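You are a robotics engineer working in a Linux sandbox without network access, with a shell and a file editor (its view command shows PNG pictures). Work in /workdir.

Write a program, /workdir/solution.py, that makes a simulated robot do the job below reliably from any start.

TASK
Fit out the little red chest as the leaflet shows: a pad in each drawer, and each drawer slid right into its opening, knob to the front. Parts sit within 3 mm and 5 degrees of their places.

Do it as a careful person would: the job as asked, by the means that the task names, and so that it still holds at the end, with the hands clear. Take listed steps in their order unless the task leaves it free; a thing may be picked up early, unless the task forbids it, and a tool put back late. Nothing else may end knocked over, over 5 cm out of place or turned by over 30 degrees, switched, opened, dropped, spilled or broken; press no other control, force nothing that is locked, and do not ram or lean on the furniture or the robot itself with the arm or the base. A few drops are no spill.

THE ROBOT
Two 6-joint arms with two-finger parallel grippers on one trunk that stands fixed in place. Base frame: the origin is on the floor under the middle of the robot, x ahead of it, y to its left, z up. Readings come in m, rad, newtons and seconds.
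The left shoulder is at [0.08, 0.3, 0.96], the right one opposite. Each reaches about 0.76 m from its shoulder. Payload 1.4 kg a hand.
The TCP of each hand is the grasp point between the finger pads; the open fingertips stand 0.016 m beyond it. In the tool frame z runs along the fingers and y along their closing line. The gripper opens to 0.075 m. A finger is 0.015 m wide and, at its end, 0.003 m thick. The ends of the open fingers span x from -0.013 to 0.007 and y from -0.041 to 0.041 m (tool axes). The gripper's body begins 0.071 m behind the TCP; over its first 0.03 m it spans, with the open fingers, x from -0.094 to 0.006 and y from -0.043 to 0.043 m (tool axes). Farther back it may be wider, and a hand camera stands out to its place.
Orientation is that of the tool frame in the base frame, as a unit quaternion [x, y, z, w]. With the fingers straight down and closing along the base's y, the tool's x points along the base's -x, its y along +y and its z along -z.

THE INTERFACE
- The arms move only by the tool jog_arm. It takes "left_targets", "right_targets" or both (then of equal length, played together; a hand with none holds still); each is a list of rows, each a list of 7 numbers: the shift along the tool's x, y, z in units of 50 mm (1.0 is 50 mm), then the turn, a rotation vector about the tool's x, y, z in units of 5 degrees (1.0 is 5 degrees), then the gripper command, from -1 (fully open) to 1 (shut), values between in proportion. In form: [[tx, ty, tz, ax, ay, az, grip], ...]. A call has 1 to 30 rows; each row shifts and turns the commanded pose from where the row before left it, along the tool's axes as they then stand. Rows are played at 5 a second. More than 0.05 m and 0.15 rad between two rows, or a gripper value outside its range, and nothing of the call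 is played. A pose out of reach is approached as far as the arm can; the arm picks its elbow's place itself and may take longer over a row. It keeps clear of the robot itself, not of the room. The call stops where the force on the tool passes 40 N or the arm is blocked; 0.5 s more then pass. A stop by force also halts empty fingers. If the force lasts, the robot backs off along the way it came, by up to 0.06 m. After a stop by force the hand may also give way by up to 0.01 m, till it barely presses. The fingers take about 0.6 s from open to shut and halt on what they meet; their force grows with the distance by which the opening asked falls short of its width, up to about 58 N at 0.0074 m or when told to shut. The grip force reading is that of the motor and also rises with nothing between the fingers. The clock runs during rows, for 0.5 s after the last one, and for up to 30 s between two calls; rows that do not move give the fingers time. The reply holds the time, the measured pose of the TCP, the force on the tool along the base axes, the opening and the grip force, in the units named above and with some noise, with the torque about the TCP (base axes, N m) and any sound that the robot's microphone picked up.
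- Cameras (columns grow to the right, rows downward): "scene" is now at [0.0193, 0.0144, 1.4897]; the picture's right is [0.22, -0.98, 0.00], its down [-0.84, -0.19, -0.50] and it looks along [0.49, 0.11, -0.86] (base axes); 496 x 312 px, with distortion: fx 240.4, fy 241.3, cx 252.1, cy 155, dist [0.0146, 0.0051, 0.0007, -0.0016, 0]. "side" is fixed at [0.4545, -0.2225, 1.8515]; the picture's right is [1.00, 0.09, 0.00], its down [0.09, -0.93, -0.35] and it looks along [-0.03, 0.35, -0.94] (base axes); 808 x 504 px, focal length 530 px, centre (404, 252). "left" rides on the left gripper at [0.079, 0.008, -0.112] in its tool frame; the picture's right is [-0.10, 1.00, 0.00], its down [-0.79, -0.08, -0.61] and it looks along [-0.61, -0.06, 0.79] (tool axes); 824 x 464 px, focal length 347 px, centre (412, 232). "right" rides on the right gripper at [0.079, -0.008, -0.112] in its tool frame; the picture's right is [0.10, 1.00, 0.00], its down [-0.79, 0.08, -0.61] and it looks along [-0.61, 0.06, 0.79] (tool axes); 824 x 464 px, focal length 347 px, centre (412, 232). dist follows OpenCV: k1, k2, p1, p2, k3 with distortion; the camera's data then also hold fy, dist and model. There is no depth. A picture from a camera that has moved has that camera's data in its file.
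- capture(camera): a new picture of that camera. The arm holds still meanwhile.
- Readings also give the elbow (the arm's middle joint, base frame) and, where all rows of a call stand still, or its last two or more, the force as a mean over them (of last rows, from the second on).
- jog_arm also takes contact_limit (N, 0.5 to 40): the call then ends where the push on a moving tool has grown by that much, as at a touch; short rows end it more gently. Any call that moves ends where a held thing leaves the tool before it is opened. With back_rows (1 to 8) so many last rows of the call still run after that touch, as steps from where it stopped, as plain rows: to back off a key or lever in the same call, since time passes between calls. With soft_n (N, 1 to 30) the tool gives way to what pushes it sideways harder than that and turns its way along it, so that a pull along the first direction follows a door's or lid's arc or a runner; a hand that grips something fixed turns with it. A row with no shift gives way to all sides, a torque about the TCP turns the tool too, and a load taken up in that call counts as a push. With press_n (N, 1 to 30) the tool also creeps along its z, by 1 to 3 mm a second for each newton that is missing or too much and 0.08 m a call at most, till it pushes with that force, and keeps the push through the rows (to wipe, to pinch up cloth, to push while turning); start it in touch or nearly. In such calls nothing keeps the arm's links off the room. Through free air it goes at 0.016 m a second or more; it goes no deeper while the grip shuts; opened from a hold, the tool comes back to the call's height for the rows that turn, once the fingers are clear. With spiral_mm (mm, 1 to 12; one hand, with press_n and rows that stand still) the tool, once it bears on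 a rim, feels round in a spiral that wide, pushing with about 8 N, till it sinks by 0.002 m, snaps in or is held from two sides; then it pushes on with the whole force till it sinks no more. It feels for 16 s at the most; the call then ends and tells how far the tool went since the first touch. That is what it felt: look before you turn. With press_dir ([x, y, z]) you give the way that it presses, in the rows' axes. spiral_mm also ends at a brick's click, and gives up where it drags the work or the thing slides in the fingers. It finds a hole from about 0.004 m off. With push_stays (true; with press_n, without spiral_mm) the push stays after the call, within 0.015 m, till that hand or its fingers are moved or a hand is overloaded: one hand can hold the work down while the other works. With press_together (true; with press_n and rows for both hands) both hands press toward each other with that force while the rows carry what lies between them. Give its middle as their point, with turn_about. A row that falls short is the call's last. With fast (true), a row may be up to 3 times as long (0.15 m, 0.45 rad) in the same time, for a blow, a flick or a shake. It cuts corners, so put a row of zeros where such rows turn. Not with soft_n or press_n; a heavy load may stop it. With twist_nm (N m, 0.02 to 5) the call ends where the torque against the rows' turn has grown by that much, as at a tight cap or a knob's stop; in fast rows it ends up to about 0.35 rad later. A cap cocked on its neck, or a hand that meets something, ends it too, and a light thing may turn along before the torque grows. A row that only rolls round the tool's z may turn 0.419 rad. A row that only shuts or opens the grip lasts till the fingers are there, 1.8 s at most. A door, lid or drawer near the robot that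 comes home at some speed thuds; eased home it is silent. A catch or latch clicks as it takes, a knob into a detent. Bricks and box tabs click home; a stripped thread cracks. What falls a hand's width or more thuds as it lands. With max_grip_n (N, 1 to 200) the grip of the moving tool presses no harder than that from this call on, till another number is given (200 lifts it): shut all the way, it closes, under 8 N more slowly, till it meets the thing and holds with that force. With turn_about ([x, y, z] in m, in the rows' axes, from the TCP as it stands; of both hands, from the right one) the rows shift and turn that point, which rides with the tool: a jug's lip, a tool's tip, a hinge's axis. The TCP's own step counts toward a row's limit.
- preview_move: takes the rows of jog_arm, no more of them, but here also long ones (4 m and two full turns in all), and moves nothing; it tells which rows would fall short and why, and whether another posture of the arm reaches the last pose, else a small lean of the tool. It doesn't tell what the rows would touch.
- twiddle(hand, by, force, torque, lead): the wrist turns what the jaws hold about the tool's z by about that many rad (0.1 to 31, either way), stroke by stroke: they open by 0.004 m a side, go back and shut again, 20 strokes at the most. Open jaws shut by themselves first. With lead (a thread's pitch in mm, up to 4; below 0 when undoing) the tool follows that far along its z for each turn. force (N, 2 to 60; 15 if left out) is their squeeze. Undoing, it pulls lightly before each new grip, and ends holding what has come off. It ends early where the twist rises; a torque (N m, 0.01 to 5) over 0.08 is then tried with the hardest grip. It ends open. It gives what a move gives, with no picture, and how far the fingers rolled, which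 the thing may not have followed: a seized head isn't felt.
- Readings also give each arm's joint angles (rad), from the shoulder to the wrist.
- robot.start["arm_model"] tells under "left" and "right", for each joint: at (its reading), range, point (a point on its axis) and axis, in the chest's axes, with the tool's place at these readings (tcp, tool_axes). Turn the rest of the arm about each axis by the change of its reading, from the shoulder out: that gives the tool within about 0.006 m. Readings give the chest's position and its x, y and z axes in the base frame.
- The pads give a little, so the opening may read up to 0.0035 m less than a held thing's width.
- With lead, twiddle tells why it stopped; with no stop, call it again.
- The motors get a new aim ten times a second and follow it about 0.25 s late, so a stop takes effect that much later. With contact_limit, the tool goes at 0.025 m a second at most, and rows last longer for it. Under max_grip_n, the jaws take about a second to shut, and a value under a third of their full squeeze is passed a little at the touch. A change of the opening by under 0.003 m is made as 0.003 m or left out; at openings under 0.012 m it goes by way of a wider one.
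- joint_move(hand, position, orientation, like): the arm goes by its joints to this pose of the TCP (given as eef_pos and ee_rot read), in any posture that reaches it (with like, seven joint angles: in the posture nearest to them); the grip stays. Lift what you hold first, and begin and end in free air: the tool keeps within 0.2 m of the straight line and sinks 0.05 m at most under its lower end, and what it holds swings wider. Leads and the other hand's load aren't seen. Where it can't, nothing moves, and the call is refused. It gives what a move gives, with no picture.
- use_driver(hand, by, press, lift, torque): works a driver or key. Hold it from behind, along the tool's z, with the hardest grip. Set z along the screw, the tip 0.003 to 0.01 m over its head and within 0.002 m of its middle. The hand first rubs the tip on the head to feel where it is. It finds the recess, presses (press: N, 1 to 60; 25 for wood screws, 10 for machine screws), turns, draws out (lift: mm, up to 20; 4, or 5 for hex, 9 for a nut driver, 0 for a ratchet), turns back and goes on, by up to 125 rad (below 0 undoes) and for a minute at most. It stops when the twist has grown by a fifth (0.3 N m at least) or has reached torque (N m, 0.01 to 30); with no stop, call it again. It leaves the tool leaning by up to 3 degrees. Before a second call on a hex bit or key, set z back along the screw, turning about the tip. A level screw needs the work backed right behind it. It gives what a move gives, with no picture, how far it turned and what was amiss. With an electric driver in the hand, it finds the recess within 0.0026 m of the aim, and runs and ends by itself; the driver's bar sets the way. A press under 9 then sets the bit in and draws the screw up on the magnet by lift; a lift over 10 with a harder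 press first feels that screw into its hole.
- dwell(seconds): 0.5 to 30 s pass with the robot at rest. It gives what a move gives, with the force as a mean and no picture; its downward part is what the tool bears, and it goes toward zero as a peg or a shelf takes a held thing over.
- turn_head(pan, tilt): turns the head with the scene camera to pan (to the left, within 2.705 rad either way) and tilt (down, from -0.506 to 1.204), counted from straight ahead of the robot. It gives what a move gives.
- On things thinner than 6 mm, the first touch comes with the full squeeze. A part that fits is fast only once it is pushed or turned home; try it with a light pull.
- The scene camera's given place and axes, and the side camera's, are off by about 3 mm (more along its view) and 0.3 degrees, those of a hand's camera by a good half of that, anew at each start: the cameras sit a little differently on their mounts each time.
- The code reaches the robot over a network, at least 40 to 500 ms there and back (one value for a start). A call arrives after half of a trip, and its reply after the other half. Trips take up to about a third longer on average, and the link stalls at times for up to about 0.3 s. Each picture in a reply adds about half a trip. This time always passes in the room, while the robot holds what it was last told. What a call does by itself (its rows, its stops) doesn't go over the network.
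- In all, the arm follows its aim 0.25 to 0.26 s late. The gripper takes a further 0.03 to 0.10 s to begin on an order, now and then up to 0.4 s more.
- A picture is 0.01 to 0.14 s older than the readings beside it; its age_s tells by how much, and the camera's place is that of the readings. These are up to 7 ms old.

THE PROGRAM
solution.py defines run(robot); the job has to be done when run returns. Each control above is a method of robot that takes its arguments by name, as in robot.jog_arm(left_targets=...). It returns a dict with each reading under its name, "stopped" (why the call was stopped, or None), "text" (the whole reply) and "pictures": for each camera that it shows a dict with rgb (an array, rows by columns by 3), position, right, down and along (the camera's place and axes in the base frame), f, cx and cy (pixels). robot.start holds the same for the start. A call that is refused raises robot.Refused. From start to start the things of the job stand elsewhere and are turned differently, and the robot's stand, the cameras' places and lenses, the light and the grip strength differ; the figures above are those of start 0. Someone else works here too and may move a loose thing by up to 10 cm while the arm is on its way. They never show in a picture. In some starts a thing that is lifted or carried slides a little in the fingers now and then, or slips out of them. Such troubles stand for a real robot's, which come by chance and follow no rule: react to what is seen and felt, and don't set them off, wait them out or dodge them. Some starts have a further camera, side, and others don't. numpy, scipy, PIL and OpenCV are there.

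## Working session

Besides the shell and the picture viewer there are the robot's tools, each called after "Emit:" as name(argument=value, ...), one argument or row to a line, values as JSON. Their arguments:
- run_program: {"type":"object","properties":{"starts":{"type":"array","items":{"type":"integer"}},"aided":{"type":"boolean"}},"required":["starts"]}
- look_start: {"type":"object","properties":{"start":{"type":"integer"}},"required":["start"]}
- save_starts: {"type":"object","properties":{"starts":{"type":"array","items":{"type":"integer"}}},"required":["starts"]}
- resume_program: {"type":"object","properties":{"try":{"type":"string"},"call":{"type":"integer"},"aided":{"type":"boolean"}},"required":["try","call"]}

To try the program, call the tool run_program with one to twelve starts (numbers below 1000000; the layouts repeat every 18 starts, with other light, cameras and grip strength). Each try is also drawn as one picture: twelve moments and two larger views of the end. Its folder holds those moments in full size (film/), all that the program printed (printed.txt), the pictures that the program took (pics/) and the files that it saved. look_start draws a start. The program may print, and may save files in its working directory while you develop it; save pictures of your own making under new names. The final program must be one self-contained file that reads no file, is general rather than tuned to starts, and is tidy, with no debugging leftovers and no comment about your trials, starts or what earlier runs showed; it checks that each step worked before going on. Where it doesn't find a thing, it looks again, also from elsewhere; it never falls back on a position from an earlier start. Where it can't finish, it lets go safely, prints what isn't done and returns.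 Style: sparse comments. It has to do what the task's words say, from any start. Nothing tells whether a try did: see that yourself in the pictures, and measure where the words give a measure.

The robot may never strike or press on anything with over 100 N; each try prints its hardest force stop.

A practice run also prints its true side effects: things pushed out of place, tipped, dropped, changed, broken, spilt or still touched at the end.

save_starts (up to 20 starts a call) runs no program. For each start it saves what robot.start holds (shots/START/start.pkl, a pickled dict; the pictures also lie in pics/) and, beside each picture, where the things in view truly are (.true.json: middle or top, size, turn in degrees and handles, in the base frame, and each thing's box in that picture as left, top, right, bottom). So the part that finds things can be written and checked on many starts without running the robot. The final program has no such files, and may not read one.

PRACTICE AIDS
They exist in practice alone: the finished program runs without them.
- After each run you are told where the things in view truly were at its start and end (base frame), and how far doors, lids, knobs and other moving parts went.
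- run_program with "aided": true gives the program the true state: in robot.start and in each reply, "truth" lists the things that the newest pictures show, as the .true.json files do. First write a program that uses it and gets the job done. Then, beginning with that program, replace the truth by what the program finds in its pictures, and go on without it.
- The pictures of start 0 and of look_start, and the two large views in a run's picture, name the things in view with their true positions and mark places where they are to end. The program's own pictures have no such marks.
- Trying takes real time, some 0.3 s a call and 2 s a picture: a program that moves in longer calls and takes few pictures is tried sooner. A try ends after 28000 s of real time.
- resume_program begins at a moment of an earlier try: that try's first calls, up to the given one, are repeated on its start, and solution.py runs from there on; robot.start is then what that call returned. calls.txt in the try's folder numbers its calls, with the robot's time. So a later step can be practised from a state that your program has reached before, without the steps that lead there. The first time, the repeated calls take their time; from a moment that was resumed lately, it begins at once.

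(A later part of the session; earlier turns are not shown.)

```bash
cd /workdir; sed -n '/ 139 drag/,/ 167 level/p' runs/025_start113/log.txt | cut -c1-200; sed -n '139,166p' runs/025_start113/calls.txt | cut -c1-260; ls runs/025_start113 | grep -E "v01[3-6]"; ls runs/025_start113/pics | grep -E "^1[3-6]"; ls runs/025_start113/film
```

```text
 139 drag right yellow (409,-80,-92)>(403,-240,-92)  lean 0.2
    measure 142 yellow [0.7  0.7  0.31] (409,-80,-92) > (407,-82,-94) | drawer(408,-80,-93 z15)
 164 seek yellow last (403,-240,-92)
      fit 167 yellow 0.62 moved -4.7 2.1 -3.4 / -5.8 -5.8 -13.7
      fit 167 yellow 0.11 moved -3.4 -1.3 1.9 / -0.7 2.3 -0.8
      fit 167 yellow 0.64 moved 5.1 3.7 17.2 / 11.6 -3.0 -1.7
      fit 167 yellow 0.58 moved 1.4 -1.8 14.1 / -5.0 -4.3 2.9
      fit 167 yellow 0.55 moved -1.3 6.3 9.0 / 8.1 6.2 3.4
      fit 167 yellow 0.37 moved -27.9 -2.4 3.5 / 2.0 28.8 -2.8
      fit 167 yellow 0.07 moved 3.9 4.6 -3.4 / 2.0 -4.0 1.7
      fit 167 yellow 0.17 moved 1.3 -2.3 5.0 / -3.7 -4.4 -0.6
      fit 167 yellow 0.71 moved -4.5 -1.8 -3.8 / -1.1 12.6 -0.1
      fit 167 yellow 0.49 moved -5.7 -2.7 -22.1 / -0.3 4.7 0.4
      fit 167 yellow 0.36 moved -0.2 2.4 3.3 / 1.8 -1.4 0.0
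      fit 167 yellow 0.28 moved 2.1 -2.8 4.3 / -9.7 -2.6 -1.3
    survey 167 yellow (403,-240,-92) > (405,-135,-96) | drawer(404,-147,-95 z31 t76)
 167 level yellow 404.8 -134.5 767.3 / 62.1 56.5 -80.5
139 338.4 s capture
140 344.9 s jog_arm
141 350.8 s jog_arm
142 351.0 s capture
143 352.8 s jog_arm
144 355.4 s jog_arm
145 356.5 s jog_arm
146 357.4 s jog_arm
147 359.0 s jog_arm
148 361.1 s jog_arm
149 362.3 s jog_arm
150 369.1 s jog_arm
151 374.6 s jog_arm
152 375.7 s jog_arm
153 378.1 s jog_arm
154 380.0 s jog_arm
155 384.9 s jog_arm
156 385.8 s joint_move
157 387.0 s turn_head
158 387.3 s capture
159 390.1 s turn_head
160 390.3 s capture
161 392.9 s turn_head
162 393.1 s capture
163 395.3 s turn_head
164 395.5 s capture
165 403.3 s jog_arm
166 404.7 s jog_arm
v0142_yellow.jpg
v0167_yellow.jpg
137_scene.json
137_scene.png
141_left.json
141_left.png
153_scene.json
153_scene.png
156_left.json
156_left.png
00_0s.png
01_105s.png
02_204s.png
03_393s.png
04_506s.png
05_621s.png
06_664s.png
07_766s.png
08_787s.png
09_808s.png
10_824s.png
11_841s.png
```

```bash
cd /workdir; cat src/g_observer.py
```

```text
# ---------------------------------------------------------------- getting about and looking

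HEAD = ((0.0, 1.05), (0.55, 1.0), (-0.55, 1.0), (0.0, 0.8))
STANDS = grid(np.arange(-0.04, 0.13, 0.02), (0, -0.04, 0.04, -0.08, 0.08), (0.02, 0.04, 0.06, 0.09, 0.13),
              (0, -0.25, 0.25, -0.5))
SWAYS = np.vstack([grid((0, 0.04, -0.04, 0.08, -0.08, 0.14, -0.14), [0], [0]),
                   grid(np.linspace(-0.21, 0.21, 15), np.linspace(-0.09, 0.09, 7), np.linspace(-0.06, 0.06, 5))])
SWAYS = SWAYS @ np.sin(np.outer((1, 2, 3), np.linspace(0, np.pi, 9)))
MOUTHS = np.vstack([apply(home(cell), grid((-0.012, 0, 0.012), [-0.045], (0.012, 0.02))) for cell in range(4)])
CROSS = np.vstack([grid([0], [FRONT], np.linspace(0.025, 0.08, 8)), grid(np.linspace(-0.05, 0.05, 12), [FRONT], [0.0535])])


class Observer:
    """Keeps the map of the table, and moves the hands through it."""

    def __init__(self, robot):
        self.robot, self.world = robot, World()
        self.arms, self.busy = [Arm(robot, name) for name in SIDE], None
        self.front_known = False
        self.random, self.setbacks = np.random.default_rng(0), 0

    def whim(self, shape):
        """Small random costs, so that what has failed isn't tried the same way again."""
        return self.random.uniform(0, 0.12 * min(self.setbacks, 4), shape)

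    def space(self, arm, q):
        """Clearance of the arm and its load at each row of joint readings."""
        balls = arm.balls(q, arm.opening)
        if arm.load:
            balls = np.concatenate([balls, placed(arm.forward(q) @ arm.held, outline(arm.load.kind))], -2)
        return np.minimum(self.world.clearance(balls), self.world.headroom(balls))

    def routes(self, arm, goal):
        """Rows of joint readings that lead to the goal: up, across with some sway, and down."""
        ends = arm.forward(np.array([arm.q, goal]))
        chord = (ends[1] - ends[0])[:3, 3] + 0.02 * np.cross(UP, ends[0, :3, 3] - arm.base)
        aside = np.cross(UP, chord) / np.linalg.norm(chord[:2])
        sways, routes = pose(p=SWAYS[..., None] * aside), []
        if arm.load:
            places = sways @ arm.forward(np.linspace(arm.q, goal, 9)) @ arm.held
            places = np.concatenate([np.linspace(places[:, i], places[:, i + 1], 3, axis=1) for i in range(8)], 1)
            toll = 3 + 10 * self.world.overhang(arm.load.kind, places[:, 1:])
            cost = (gap(places[:, :-1], places[:, 1:])[0] * toll).sum(1)
            sways = sways[np.union1d(np.argsort(cost)[:8], np.arange(7))]
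        for height in TABLE + np.array([0.0, 0.06, 0.08, 0.11, 0.14, 0.19, 0.26, 0.34]):
            first, last = arm.nearest(raised(ends, np.maximum(height - ends[:, 2, 3], 0)))
            poses = arm.forward(np.linspace(first, last, 9))
            poses[:, 2, 3] = np.linspace(poses[0, 2, 3], poses[-1, 2, 3], 9)
            routes += [[arm.q, first, *arm.nearest(sway @ poses)[1:-1], last, goal]
                       for sway in (sways if arm.load else sways[:7])]
        return np.array(routes)

    def travel(self, arm, goal):
        """Take the arm to these joint readings by a clear way, with its load kept low and over the bare table."""
        if self.busy not in (None, arm):
            self.park(self.busy)
        self.busy = arm
        routes = self.routes(arm, goal)
        q = np.concatenate([np.linspace(routes[:, i], routes[:, i + 1], 5, axis=1) for i in range(10)], 1)
        space, poses = np.array([self.space(arm, row) for row in q]), arm.forward(q)
        way, angle = gap(poses[:, :-1], poses[:, 1:])
        wanted = np.minimum(*[space[0, i] + 0.15 * gap(poses, poses[0, i])[0] for i in (0, -1)]).clip(0, 0.028)
        toll = 1 + (np.maximum(wanted - space, 0) / 0.003) ** 2
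        if arm.load:
            toll += 20 * (poses[..., 2, 3] - TABLE) + 10 * self.world.overhang(arm.load.kind, poses @ arm.held)
        cost = ((way + 0.05 * angle) * toll[:, 1:]).sum(1)
        cost[space.min(1) < min(0.006, space[0, 0] - 0.002, space[0, -1] - 0.002)] = np.inf
        if cost.min() == np.inf:
            raise Trouble(f"no clear way for the {arm.name} arm")
        for corners in np.split(routes[cost.argmin(), 1:], (1, -1)):
            if abs(corners[-1] - arm.q).max() > 0.02:
                arm.follow(corners, STEADY if arm.load else FAST)

    def park(self, arm):
        self.travel(arm, PARK)
        arm.park()
        self.busy = None

    def head_view(self, pan, tilt):
        self.robot.turn_head(pan=pan, tilt=tilt)
        picture = self.robot.capture(camera="scene")["pictures"]["scene"]
        return View(picture, camera_pose(picture), [BEAM] + (self.busy.solids() if self.busy else []), (0.45, 0))

    def in_view(self, view, thing):
        """The share of the thing's top that the picture can show."""
        shape = SHAPES[thing.kind]
        points = apply(thing.T, grid(*np.linspace(-shape.half, shape.half, 5).T, [shape.height]))
        clear = cast(view.origin, points - view.origin, self.world.items(thing))[0] > 1
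        return np.mean(clear * view.sample(view.open, view.project(points)))

    def review(self, view):
        """Take off the map what the head should see but doesn't."""
        gone = []
        for thing in self.world.things():
            if self.in_view(view, thing) > 0.7 and not askew(thing.T):
                T, support, _ = fit(view, thing, flat(thing.T), self.world.items(thing), LEVEL)
                score = rate(view, thing.kind, np.array([[*T[:2, 3], yaw_of(T)]]), view.open)[0]
                if support + score < 1.1 or np.any(np.array(gap(T, thing.T)) > (0.006, 0.07)):
                    gone.append(thing)
        for thing in gone:
            thing.lose()

    def missing(self):
        loads = [arm.load for arm in self.arms]
        return [thing for thing in [self.world.chest] + self.world.parts if thing.T is None and thing not in loads]

    def find(self, view, spread):
        """Look in this picture for all that is missing from the map."""
        world = self.world
        for thing in self.missing():
            solids = [corners(other.kind, other.T) for other in world.things()]
            if world.leaflet is not None and thing is not world.chest:
                solids.append(corners("leaflet", world.leaflet))
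            T = locate(view, thing, world.spots(), view.open * view.beside(solids), world.items(), spread)
            if T is not None:
                thing.T = flat(T)
                if thing is world.chest and thing.last is not None and gap(T, thing.last)[1] > 0.9:
                    self.front_known = False
                if thing.kind in DRAWERS and knob_lead(view, thing, world.items(thing)) < -0.1:
                    thing.T = turned(thing.T)

    def find_fallen(self, view, thing):
        """Look in this picture from the hand for a part that may have come down on another, or in its drawer."""
        world = self.world
        twins = [corners(*item) for item in world.items() if item[0] == thing.kind]
        thing.T = locate_fallen(view, thing, view.open * view.beside(twins), world.items())
        for drawer, kind in zip(world.drawers, PADS):
            if kind == thing.kind and drawer.T is not None and not drawer.inside:
                middle = apply(inv(drawer.T) @ (thing.last if thing.T is None else thing.T), (0, 0, 0.011))[0]
                if np.all(abs(middle) < ((0.06, 0.08, 1) if thing.T is None else (0.02, 0.03, 0.037))):
                    if (place := lodging(view, drawer, kind)) is not None:
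                        drawer.inside = [(kind, place)]
                        return world.parts.remove(thing)

    def seek(self, thing):
        """Look with a hand where the head can't see well: where the thing was, behind the chest, near and far."""
        world = self.world
        spots = [T[:2, 3] * share for T, share in ((thing.last, 1), (world.chest.T, 1.15)) if T is not None]
        for spot in spots + list(grid((0.24, 0.55), (0.2, -0.2))):
            if thing not in self.missing():
                break
            points = grid(*np.linspace(spot - 0.06, spot + 0.06, 5).T, [TABLE + 0.02])
            _, q, arm = self.vantage(np.r_[spot, TABLE + 0.1], np.linspace(-2, 2, 7), points, world.items())
            if q is not None:
                self.travel(arm, q)
                view = arm.look()
                if thing in world.parts and thing.last is not None and spot is spots[0]:
                    self.find_fallen(view, thing)
                self.find(view, ROUGH)

    def survey(self):
        """Bring the map up to date, looking from elsewhere for what the head doesn't show at once."""
        world = self.world
        for angles in HEAD:
            view = self.head_view(*angles)
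            if world.leaflet is None:
                spots = grid(np.arange(0.4, 1.0, 0.025), np.arange(-0.6, 0.6, 0.025))
                found = search(view, "leaflet", spots, view.open, 2)
                world.leaflet = found[0][1] if found and found[0][0] > 0.45 else None
            if angles == HEAD[0]:
                self.review(view)
                overview = view
            self.find(view, LEVEL)
            if not self.missing():
                break
        if world.ground is None and world.things():
            world.map_ground(overview)
        for thing in self.missing():
            self.seek(thing)
        if self.missing():
            raise Trouble("can't find these parts: " + ", ".join(thing.kind for thing in self.missing()))

    def viewpoint(self, arm, near, points, hidden_by):
        """Cost and joint readings of the place by the tool pose near that best shows these points."""
        back, aside, up, lean = STANDS.T
        steps = apply(rz(np.arctan2(-near[0, 1], near[1, 1])), np.c_[-back, aside, up])
        poses = pose(p=steps) @ near @ ry(-lean)
        q, slack = arm.joints(poses)
        window, clear = arm.window(round(arm.opening, 2))
        local = apply(inv(poses), points)
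        shown = 1.5 * window.sample(clear, window.project(local))
        sight = (poses @ arm.mount)[:, :3, 3] - points.mean(0)
        distance = np.linalg.norm(sight, axis=1)
        cost = 1.5 * distance + 0.6 * np.maximum(0.55 - sight[:, 2] / distance, 0)
        cost += 1.2 * gap(poses, near)[0] + abs(lean) / 4 + self.whim(cost.shape)
        if arm.load:
            cost += 0.12 * self.world.overhang(arm.load.kind, poses @ arm.held) + up
        best = np.argsort(cost - shown.mean(1) + 9 * (slack < 0.04))[:150]
        best = best[(slack[best] > 0.04) & (self.space(arm, q[best]) > 0.014)][:60]
        for i in best:
            eye = (poses[i] @ arm.mount)[:3, 3]
            cost[i] -= np.mean(shown[i] * (cast(eye, points - eye, hidden_by + arm.carried(poses[i]))[0] > 0.99))
        return min(((cost[i], q[i]) for i in best), key=lambda option: option[0], default=(np.inf, None))

    def vantage(self, spot, yaws, points, hidden_by):
        """Cost, joint readings and arm of the best look at the points round a spot, along one of the yaws."""
        nears = pose(p=spot) @ rz(yaws) @ shift(-0.06) @ tool(0, 0.3)
        return min(((*self.viewpoint(arm, near, points, hidden_by), arm) for arm in self.arms for near in nears),
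                   key=lambda option: option[0])

    def measure(self, arm, view, thing):
        """Set the thing's pose, and the arm's offsets, by this picture from the hand."""
        others = self.world.items(thing) + arm.carried(arm.pose)
        twins = [corners(*item) for item in others if item[0] == thing.kind]
        spots = thing.T[:2, 3] + grid(*[np.linspace(-0.11, 0.11, 23)] * 2)
        found = search(view, thing.kind, spots, view.open * view.beside(twins), 2)
        starts = [thing.T] + [facing(T, thing.T) for _, T in found]
        starts += [pose(thing.T[:3, :3], T[:3, 3]) for T in starts[1:2] if gap(T, thing.T)[1] > 0.15]
        T, support, scatter = max((fit(view, thing, T, others, ROUGH) for T in starts), key=lambda f: f[1])
        if support < 0.65:
            T, support, scatter = refit(view, thing, T, others, NEAR, ROUGH)
        if support < 0.45:
            thing.lose()
            if thing in self.world.parts:
                self.find_fallen(view, thing)
            raise Trouble(f"the {thing.kind} part isn't where it was")
        mapped, thing.T = thing.T, arm.learn(T, flat(thing.T), scatter)
        view.move(arm.pose @ arm.mount)
        if np.any(np.array(gap(mapped, thing.T)) > (0.02, 0.25)):
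            raise Trouble(f"the {thing.kind} part has moved")

    def inspect(self, arm, thing, near):
        """Measure a thing with the hand close to where it is going to work on it."""
        points = apply(thing.T, SHAPES[thing.kind].edge[::9])
        cost, q = self.viewpoint(arm, near, points, self.world.items(thing))
        if q is None:
            raise Trouble(f"the {arm.name} hand can't get a look at the {thing.kind} part")
        self.travel(arm, q)
        view = arm.look()
        self.measure(arm, view, thing)
        return view

    def find_front(self):
        """Look at one of the chest's long faces from close by, to tell its front from its back."""
        chest, options = self.world.chest, []
        for T in (chest.T, turned(chest.T)):
            yaws = yaw_of(T) + np.pi / 2 + np.array((0, 0.6, -0.6, 1.0, -1.0))
            points = apply(T, np.vstack([MOUTHS + (0, 0.008, 0), SHAPES["chest"].edge[::40]]))
            hidden_by = [("chest", T)] + self.world.items(chest)
            options.append((*self.vantage(apply(T, (0, FRONT, 0.05))[0], yaws, points, hidden_by), T))
        cost, q, arm, T = min(options, key=lambda option: option[0])
        if q is None:
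            raise Trouble("no hand can get a look at the chest")
        self.travel(arm, q)
        view, chest.T = arm.look(), turned(T)
        self.measure(arm, view, chest)
        pixels = [view.project(apply(turned(chest.T), points)) for points in (MOUTHS, CROSS)]
        mouths, cross = (np.log(view.sample(view.rgb, p)[view.sample(view.open, p) > 0.99] + 0.03) for p in pixels)
        if min(len(mouths), len(cross)) < 8:
            raise Trouble("too little of the chest's face is in view")
        contrast = np.median(abs(mouths - np.median(cross, 0)).max(1))
        note('    contrast', contrast, len(mouths), len(cross))
        if contrast > 0.5:
            chest.T = turned(chest.T)
            self.measure(arm, view, chest)
        self.front_known = True
```

```bash
cd /workdir/dev; cat sheet2.py; python sheet2.py 2 1.0 - ../runs/025_start113/v0142_yellow.jpg ../runs/025_start113/v0167_yellow.jpg ../runs/025_start113/pics/153_scene.png ../runs/025_start113/pics/137_scene.png; cat harness.py | head -150
```

```text
import sys,glob,cv2,numpy as np
# sheet2.py cols scale crop(x0,y0,x1,y1 or -) files...
cols=int(sys.argv[1]); k=float(sys.argv[2]); crop=None if sys.argv[3]=='-' else list(map(int,sys.argv[3].split(',')))
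ims=[]
for f in sys.argv[4:]:
    im=cv2.imread(f)
    if crop: im=im[crop[1]:crop[3],crop[0]:crop[2]]
    im=cv2.resize(im,None,fx=k,fy=k,interpolation=cv2.INTER_AREA if k<1 else cv2.INTER_CUBIC)
    if im.shape!=(ims or [im])[0].shape: im=cv2.resize(im,ims[0].shape[1::-1])
    cv2.putText(im,f.split('/')[-1][:-4],(3,14),0,0.45,(0,255,255),1); ims.append(im)
while len(ims)%cols: ims.append(ims[0]*0)
cv2.imwrite('/workdir/dev/a.png',np.vstack([np.hstack(ims[i:i+cols]) for i in range(0,len(ims),cols)]))
# dev wrapper: logs every action against the truth, saves overlays of the hand fits
from lib import *
import lib
LOG=open('log.txt','w') if os.getcwd()!='/workdir/dev' else sys.stdout
def log(*a): print(*a,file=LOG,flush=True)
def xy(T): return 'None' if T is None else '(%.0f,%.0f,%.0f)'%(T[0,3]*1000,T[1,3]*1000,np.degrees(yaw_of(T)))
S={}
def name(k): return k if isinstance(k,str) else 'sq'+k[0]
def injected(robot):
    import json
    c=[t['centre'] for t in robot.start.get('truth') or [] if 'chest' in t['name']]; plan=json.load(open('/workdir/dev/inject.json'))
    log('cwd',os.getcwd(),c)
    return sum(n for x,y,n in plan if c and np.hypot(c[0][0]-x,c[0][1]-y)<0.004)
class Spy:
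    def __init__(s,robot): s.r=robot; s.start=robot.start; s.Refused=robot.Refused; s.n=0; s.last=robot.start; s.truth=None; s.k=0; s.p=0; S['spy']=s; s.rng=np.random.default_rng(); s.drops=injected(robot)
    def __getattr__(s,name):
        def call(**k):
            s.n+=1
            arm=S['f'].busy if 'f' in S and hasattr(S['f'],'busy') else None
            if name=='jog_arm' and s.drops and arm and arm.load and S.get('travel') and len(k.get(arm.name+'_targets',[]))>3 and s.rng.random()<0.17:
                s.drops-=1; key=arm.name+'_targets'; rows=k[key][:int(s.rng.integers(1,len(k[key])))]
                s.r.jog_arm(**{key:rows},max_grip_n=10); s.r.jog_arm(**{key:[[0]*6+[-0.75]]*2}); r=s.r.jog_arm(**{key:[[0]*6+[1]]*2},max_grip_n=10)
                r=dict(r,stopped='injected drop')
            else: r=getattr(s.r,name)(**k)
            if name=='capture': s.truth=r.get('truth'); s.pic=r['pictures'][k['camera']]; s.p=s.n
            else:
                s.last=r
                if 'sound' in r.get('text','') or 'hear' in r.get('text',''): log('  SOUND',s.n,[l for l in r['text'].split('\n') if 'sound' in l or 'hear' in l])
            if ' short' in r.get('text',''): log('  SHORT',s.n,[l[:200] for l in r['text'].split('\n') if ' short' in l])
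            if r.get('stopped'): log('  STOP',s.n,name,r['stopped'][:150])
            return r
        return call
    def near(s,T,r=0.06):
        out=[]
        for t in s.truth or []:
            if t['name']!='leaflet' and np.hypot(*(np.array(t['centre'][:2])-T[:2,3]))<r:
                G=truth_pose(t); out.append('%s(%.0f,%.0f,%.0f z%.0f%s)'%(t['name'].split()[0 if 'pad' in t['name'] else 1],G[0,3]*1000,G[1,3]*1000,t['yaw'],t['centre'][2]*1000-740,' t%.0f'%t['tilt'] if t['tilt']>0.9 else ''))
        return ' '.join(out)
_fit=lib.fit
def fit(view,thing,start,others,spread):
    r=_fit(view,thing,start,others,spread); spy=S['spy']
    if view.size[0]>400:
        if spread!=ROUGH or len(others)<3: log('      fit',spy.p,thing.kind,'%.2f'%r[1],'moved',vec(inv(start)@r[0]))
        S.setdefault('fits',[]).append((thing.kind,r[1],r[0])); spy.k+=1
        if spread not in (ROUGH,GRIPPED) or r[1]>S.get('best',(0,0))[1] or S['best'][0]!=spy.p:
            if spread==ROUGH: S['best']=(spy.p,r[1])
            cv2.imwrite(f'v{spy.p:04d}_{name(thing.kind)}.jpg',draw(view,thing.items(r[0])+others),[1,88])
            pickle.dump(dict(pic={k:v for k,v in spy.pic.items() if k!='rgb'},T=view.T,kind=thing.kind,inside=thing.inside,start=start,others=others,spread=spread,result=r,truth=spy.truth,opening=S['f'].busy.opening,mount=S['f'].busy.mount,arm=S['f'].busy.name),open(f'f{spy.p:04d}_{name(thing.kind)}.pkl','wb'))
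    return r
lib.fit=fit
VERBOSE=[0]
_play=Arm.play
def play(self,aims,moving=True):
    q0=self.q.copy()
    try: _play(self,aims,moving)
    finally:
        e=self.forward(aims[-1])[:3,3]-self.pose[:3,3]
        if VERBOSE[0] or np.linalg.norm(e)>0.018: log('      play',self.robot.n,len(aims),'lag',np.round(e*1000),'at',np.round(self.pose[:3,3]*1000),'q3 %.2f'%self.q[2])
Arm.play=play
def wrap_action(name,describe):
    inner=getattr(Fitter,name)
    def outer(self,*a):
        log(f'{self.robot.n:4d} {name}',describe(self,*a))
        S['target']=a[1] if name=='fill' else self.world.chest if name=='slide' else None
        try: return inner(self,*a)
        except Trouble as e: log('   !!',name,e); raise
    setattr(Fitter,name,outer)
def which(G,g): return int(np.argmin([abs(x-g).sum() for x in G]))
wrap_action('pick',lambda s,arm,t,g:f'{arm.name} {t.kind} {xy(t.T)} g{which(GRASPS[t.kind],g)}')
wrap_action('put',lambda s,arm,p:f'{arm.name} {xy(p)}')
wrap_action('drag',lambda s,arm,t,h,o,sh,p:f'{arm.name} {t.kind} {xy(t.T)}>{xy(p)} {"pinch" if o>SHUT else ""} lean %.1f'%np.arccos(-h[2,2]))
wrap_action('push',lambda s,arm,st,h,c:f'{arm.name} {xy(s.world.chest.T)} stroke {st} x{c} hand {h}{"H" if HOOKED[h] else ""} > {xy(s.world.chest.T@pushed(PUSH_TWISTS[st],float(c)))}')
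wrap_action('fill',lambda s,arm,d,f:f'{arm.name} {d.kind} {xy(d.T)}')
wrap_action('slide',lambda s,arm,c,sl:f'{arm.name} cell {c} side {which(SLIDINGS[c],sl)} {xy(s.world.chest.T)}')
wrap_action('poke',lambda s,arm,c,st:f'{arm.name} cell {c} style {st}')
wrap_action('tamp',lambda s,arm,d,h:f'{arm.name} {d.kind}')
wrap_action('find_front',lambda s:'')
wrap_action('seek',lambda s,t:f'{t.kind} last {xy(t.last)}')
wrap_action('level',lambda s,t:f'{t.kind} {vec(t.T)}')
wrap_action('let_go',lambda s,arm:'')
wrap_action('set_down',lambda s,arm:'')
_measure=Fitter.measure
def measure(self,arm,view,thing):
    T0=thing.T; S['fits']=[]
    try: _measure(self,arm,view,thing)
    finally: log('    measure',self.robot.p,thing.kind,np.round([f[1] for f in S['fits']],2),xy(T0),'>',xy(thing.T),'|',self.robot.near(thing.T if thing.T is not None else T0))
Fitter.measure=measure
_regard=Fitter.regard
def regard(self,arm,view):
    _regard(self,arm,view); t=S.get('target'); tr=self.robot.truth
    if t is not None and t.T is not None and tr:
        L=arm.pose@arm.held; names={'chest':'drawer chest case','black':'brooch pad','cream':'ring pad'}
        def true(kind,T):
            c=[x for x in tr if x['name']==names.get(kind,'card drawer')]
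            return min(c,key=lambda x:np.linalg.norm(np.array(x['centre'])-T[:3,3])) if c else None
        a,b=true(t.kind,t.T),true(arm.load.kind,L)
        if a and b:
            c=(0,0,0.011) if arm.load.kind in PADS else (0,-0.0075,0.015)
            e=apply(inv(t.T)@L,c)[0]-apply(inv(facing(truth_pose(a),t.T)),b['centre'])[0]
            log('      in-hand error',np.round(e*1000,1),'tilt est %.0f true %.0f'%(np.degrees(np.arccos((inv(t.T)@L)[2,2])),b['tilt']))
Fitter.regard=regard
_gauge=Fitter.gauge
def gauge(self,*a):
    _gauge(self,*a); log('    out',np.round(np.array(self.world.out)*1000,1))
Fitter.gauge=gauge
_survey=Fitter.survey
def survey(self):
    w=self.world; before={t:t.T for t in [w.chest]+w.parts}
    try: _survey(self)
    finally:
        for t,T in before.items():
            if T is not t.T: log('    survey',self.robot.p,t.kind,xy(T),'>',xy(t.T),'|',self.robot.near(t.T if t.T is not None else t.last,0.02 if t.T is not None else 0.15) if t.T is not None or t.last is not None else '')
Fitter.survey=survey
_travel=Fitter.travel
def travel(self,*a):
    S['travel']=True
    try: _travel(self,*a)
    finally: S['travel']=False
Fitter.travel=travel
_init=Fitter.__init__
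def init(self,robot): S['f']=self; _init(self,robot)
Fitter.__init__=init
lib.note=log
def report(truth):
    """errors of the end state against the leaflet"""
    c=[t for t in truth if 'chest' in t['name']][0]; C=truth_pose(c); out=[]
    for t in truth:
        if 'pad' in t['name'] or t['name']=='card drawer':
            p=apply(inv(C),t['centre'])[0]*1000; out.append('%s(%.0f,%.0f,%.0f)'%(t['name'][0],*p))
    return ' '.join(out)
def run(robot):
    spy=Spy(robot); t=time.time()
    try: lib.run(spy)
    finally: log('end calls',spy.n,'clock',spy.last.get('clock'),'real %.0f'%(time.time()-t))
```

View /workdir/dev/a.png

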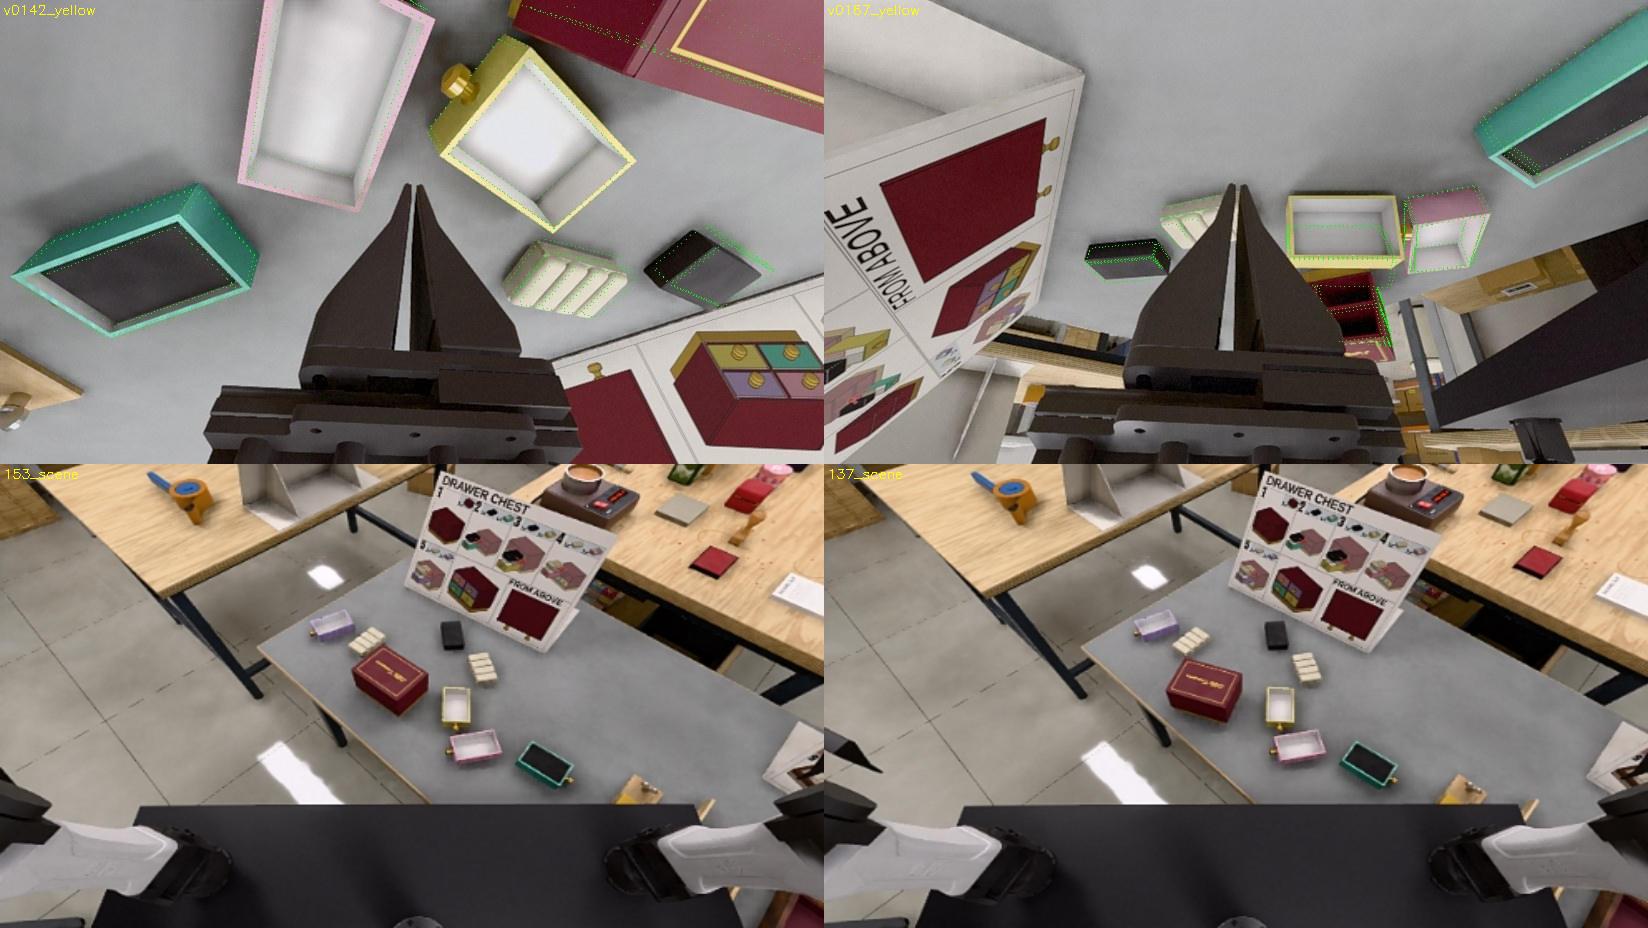

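```bash
cd /workdir/dev; ls ../runs/025_start113 | grep -E "^v0[23].*yellow"; python sheet2.py 2 0.9 - ../runs/025_start113/v0220_yellow.jpg ../runs/025_start113/v0260_yellow.jpg ../runs/025_start113/v0281_yellow.jpg ../runs/025_start113/v0297_yellow.jpg; sed -n '/ 203 seek/,/ 220 pick/p' ../runs/025_start113/log.txt | cut -c1-150
```

```text
v0207_yellow.jpg
v0214_yellow.jpg
v0220_yellow.jpg
v0260_yellow.jpg
v0263_yellow.jpg
v0281_yellow.jpg
v0297_yellow.jpg
 203 seek yellow last (405,-135,-96)
      fit 207 yellow 0.17 moved -9.8 4.6 -11.5 / -13.6 20.0 -1.5
      fit 207 yellow 0.07 moved -1.2 2.4 4.1 / 1.7 3.7 2.2
      fit 207 yellow 0.17 moved -3.0 -2.9 -1.6 / -3.5 7.2 1.0
      fit 207 yellow 0.29 moved -4.8 -5.6 -5.8 / -9.1 1.1 2.0
      fit 207 yellow 0.15 moved 1.9 -0.9 1.6 / -0.9 1.7 -0.1
      fit 207 yellow 0.20 moved -1.8 -2.8 -8.0 / -4.6 -17.8 -0.7
      fit 207 yellow 0.14 moved 0.6 0.6 -4.2 / 1.5 2.0 1.4
      fit 207 yellow 0.22 moved -5.3 -4.3 2.6 / -7.6 1.3 2.6
      fit 207 yellow 0.13 moved -15.3 1.9 21.1 / 10.4 6.1 1.9
      fit 207 yellow 0.29 moved 3.1 -2.8 -4.2 / -3.6 -2.5 -0.2
      fit 207 yellow 0.15 moved -5.3 -4.6 -5.3 / -11.6 9.6 -0.5
      fit 207 yellow 0.08 moved -6.6 -7.3 -10.8 / 4.4 5.9 -4.1
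    survey 220 yellow None > (390,195,-44) | 
 220 pick left teal (263,-249,-39) g8
```

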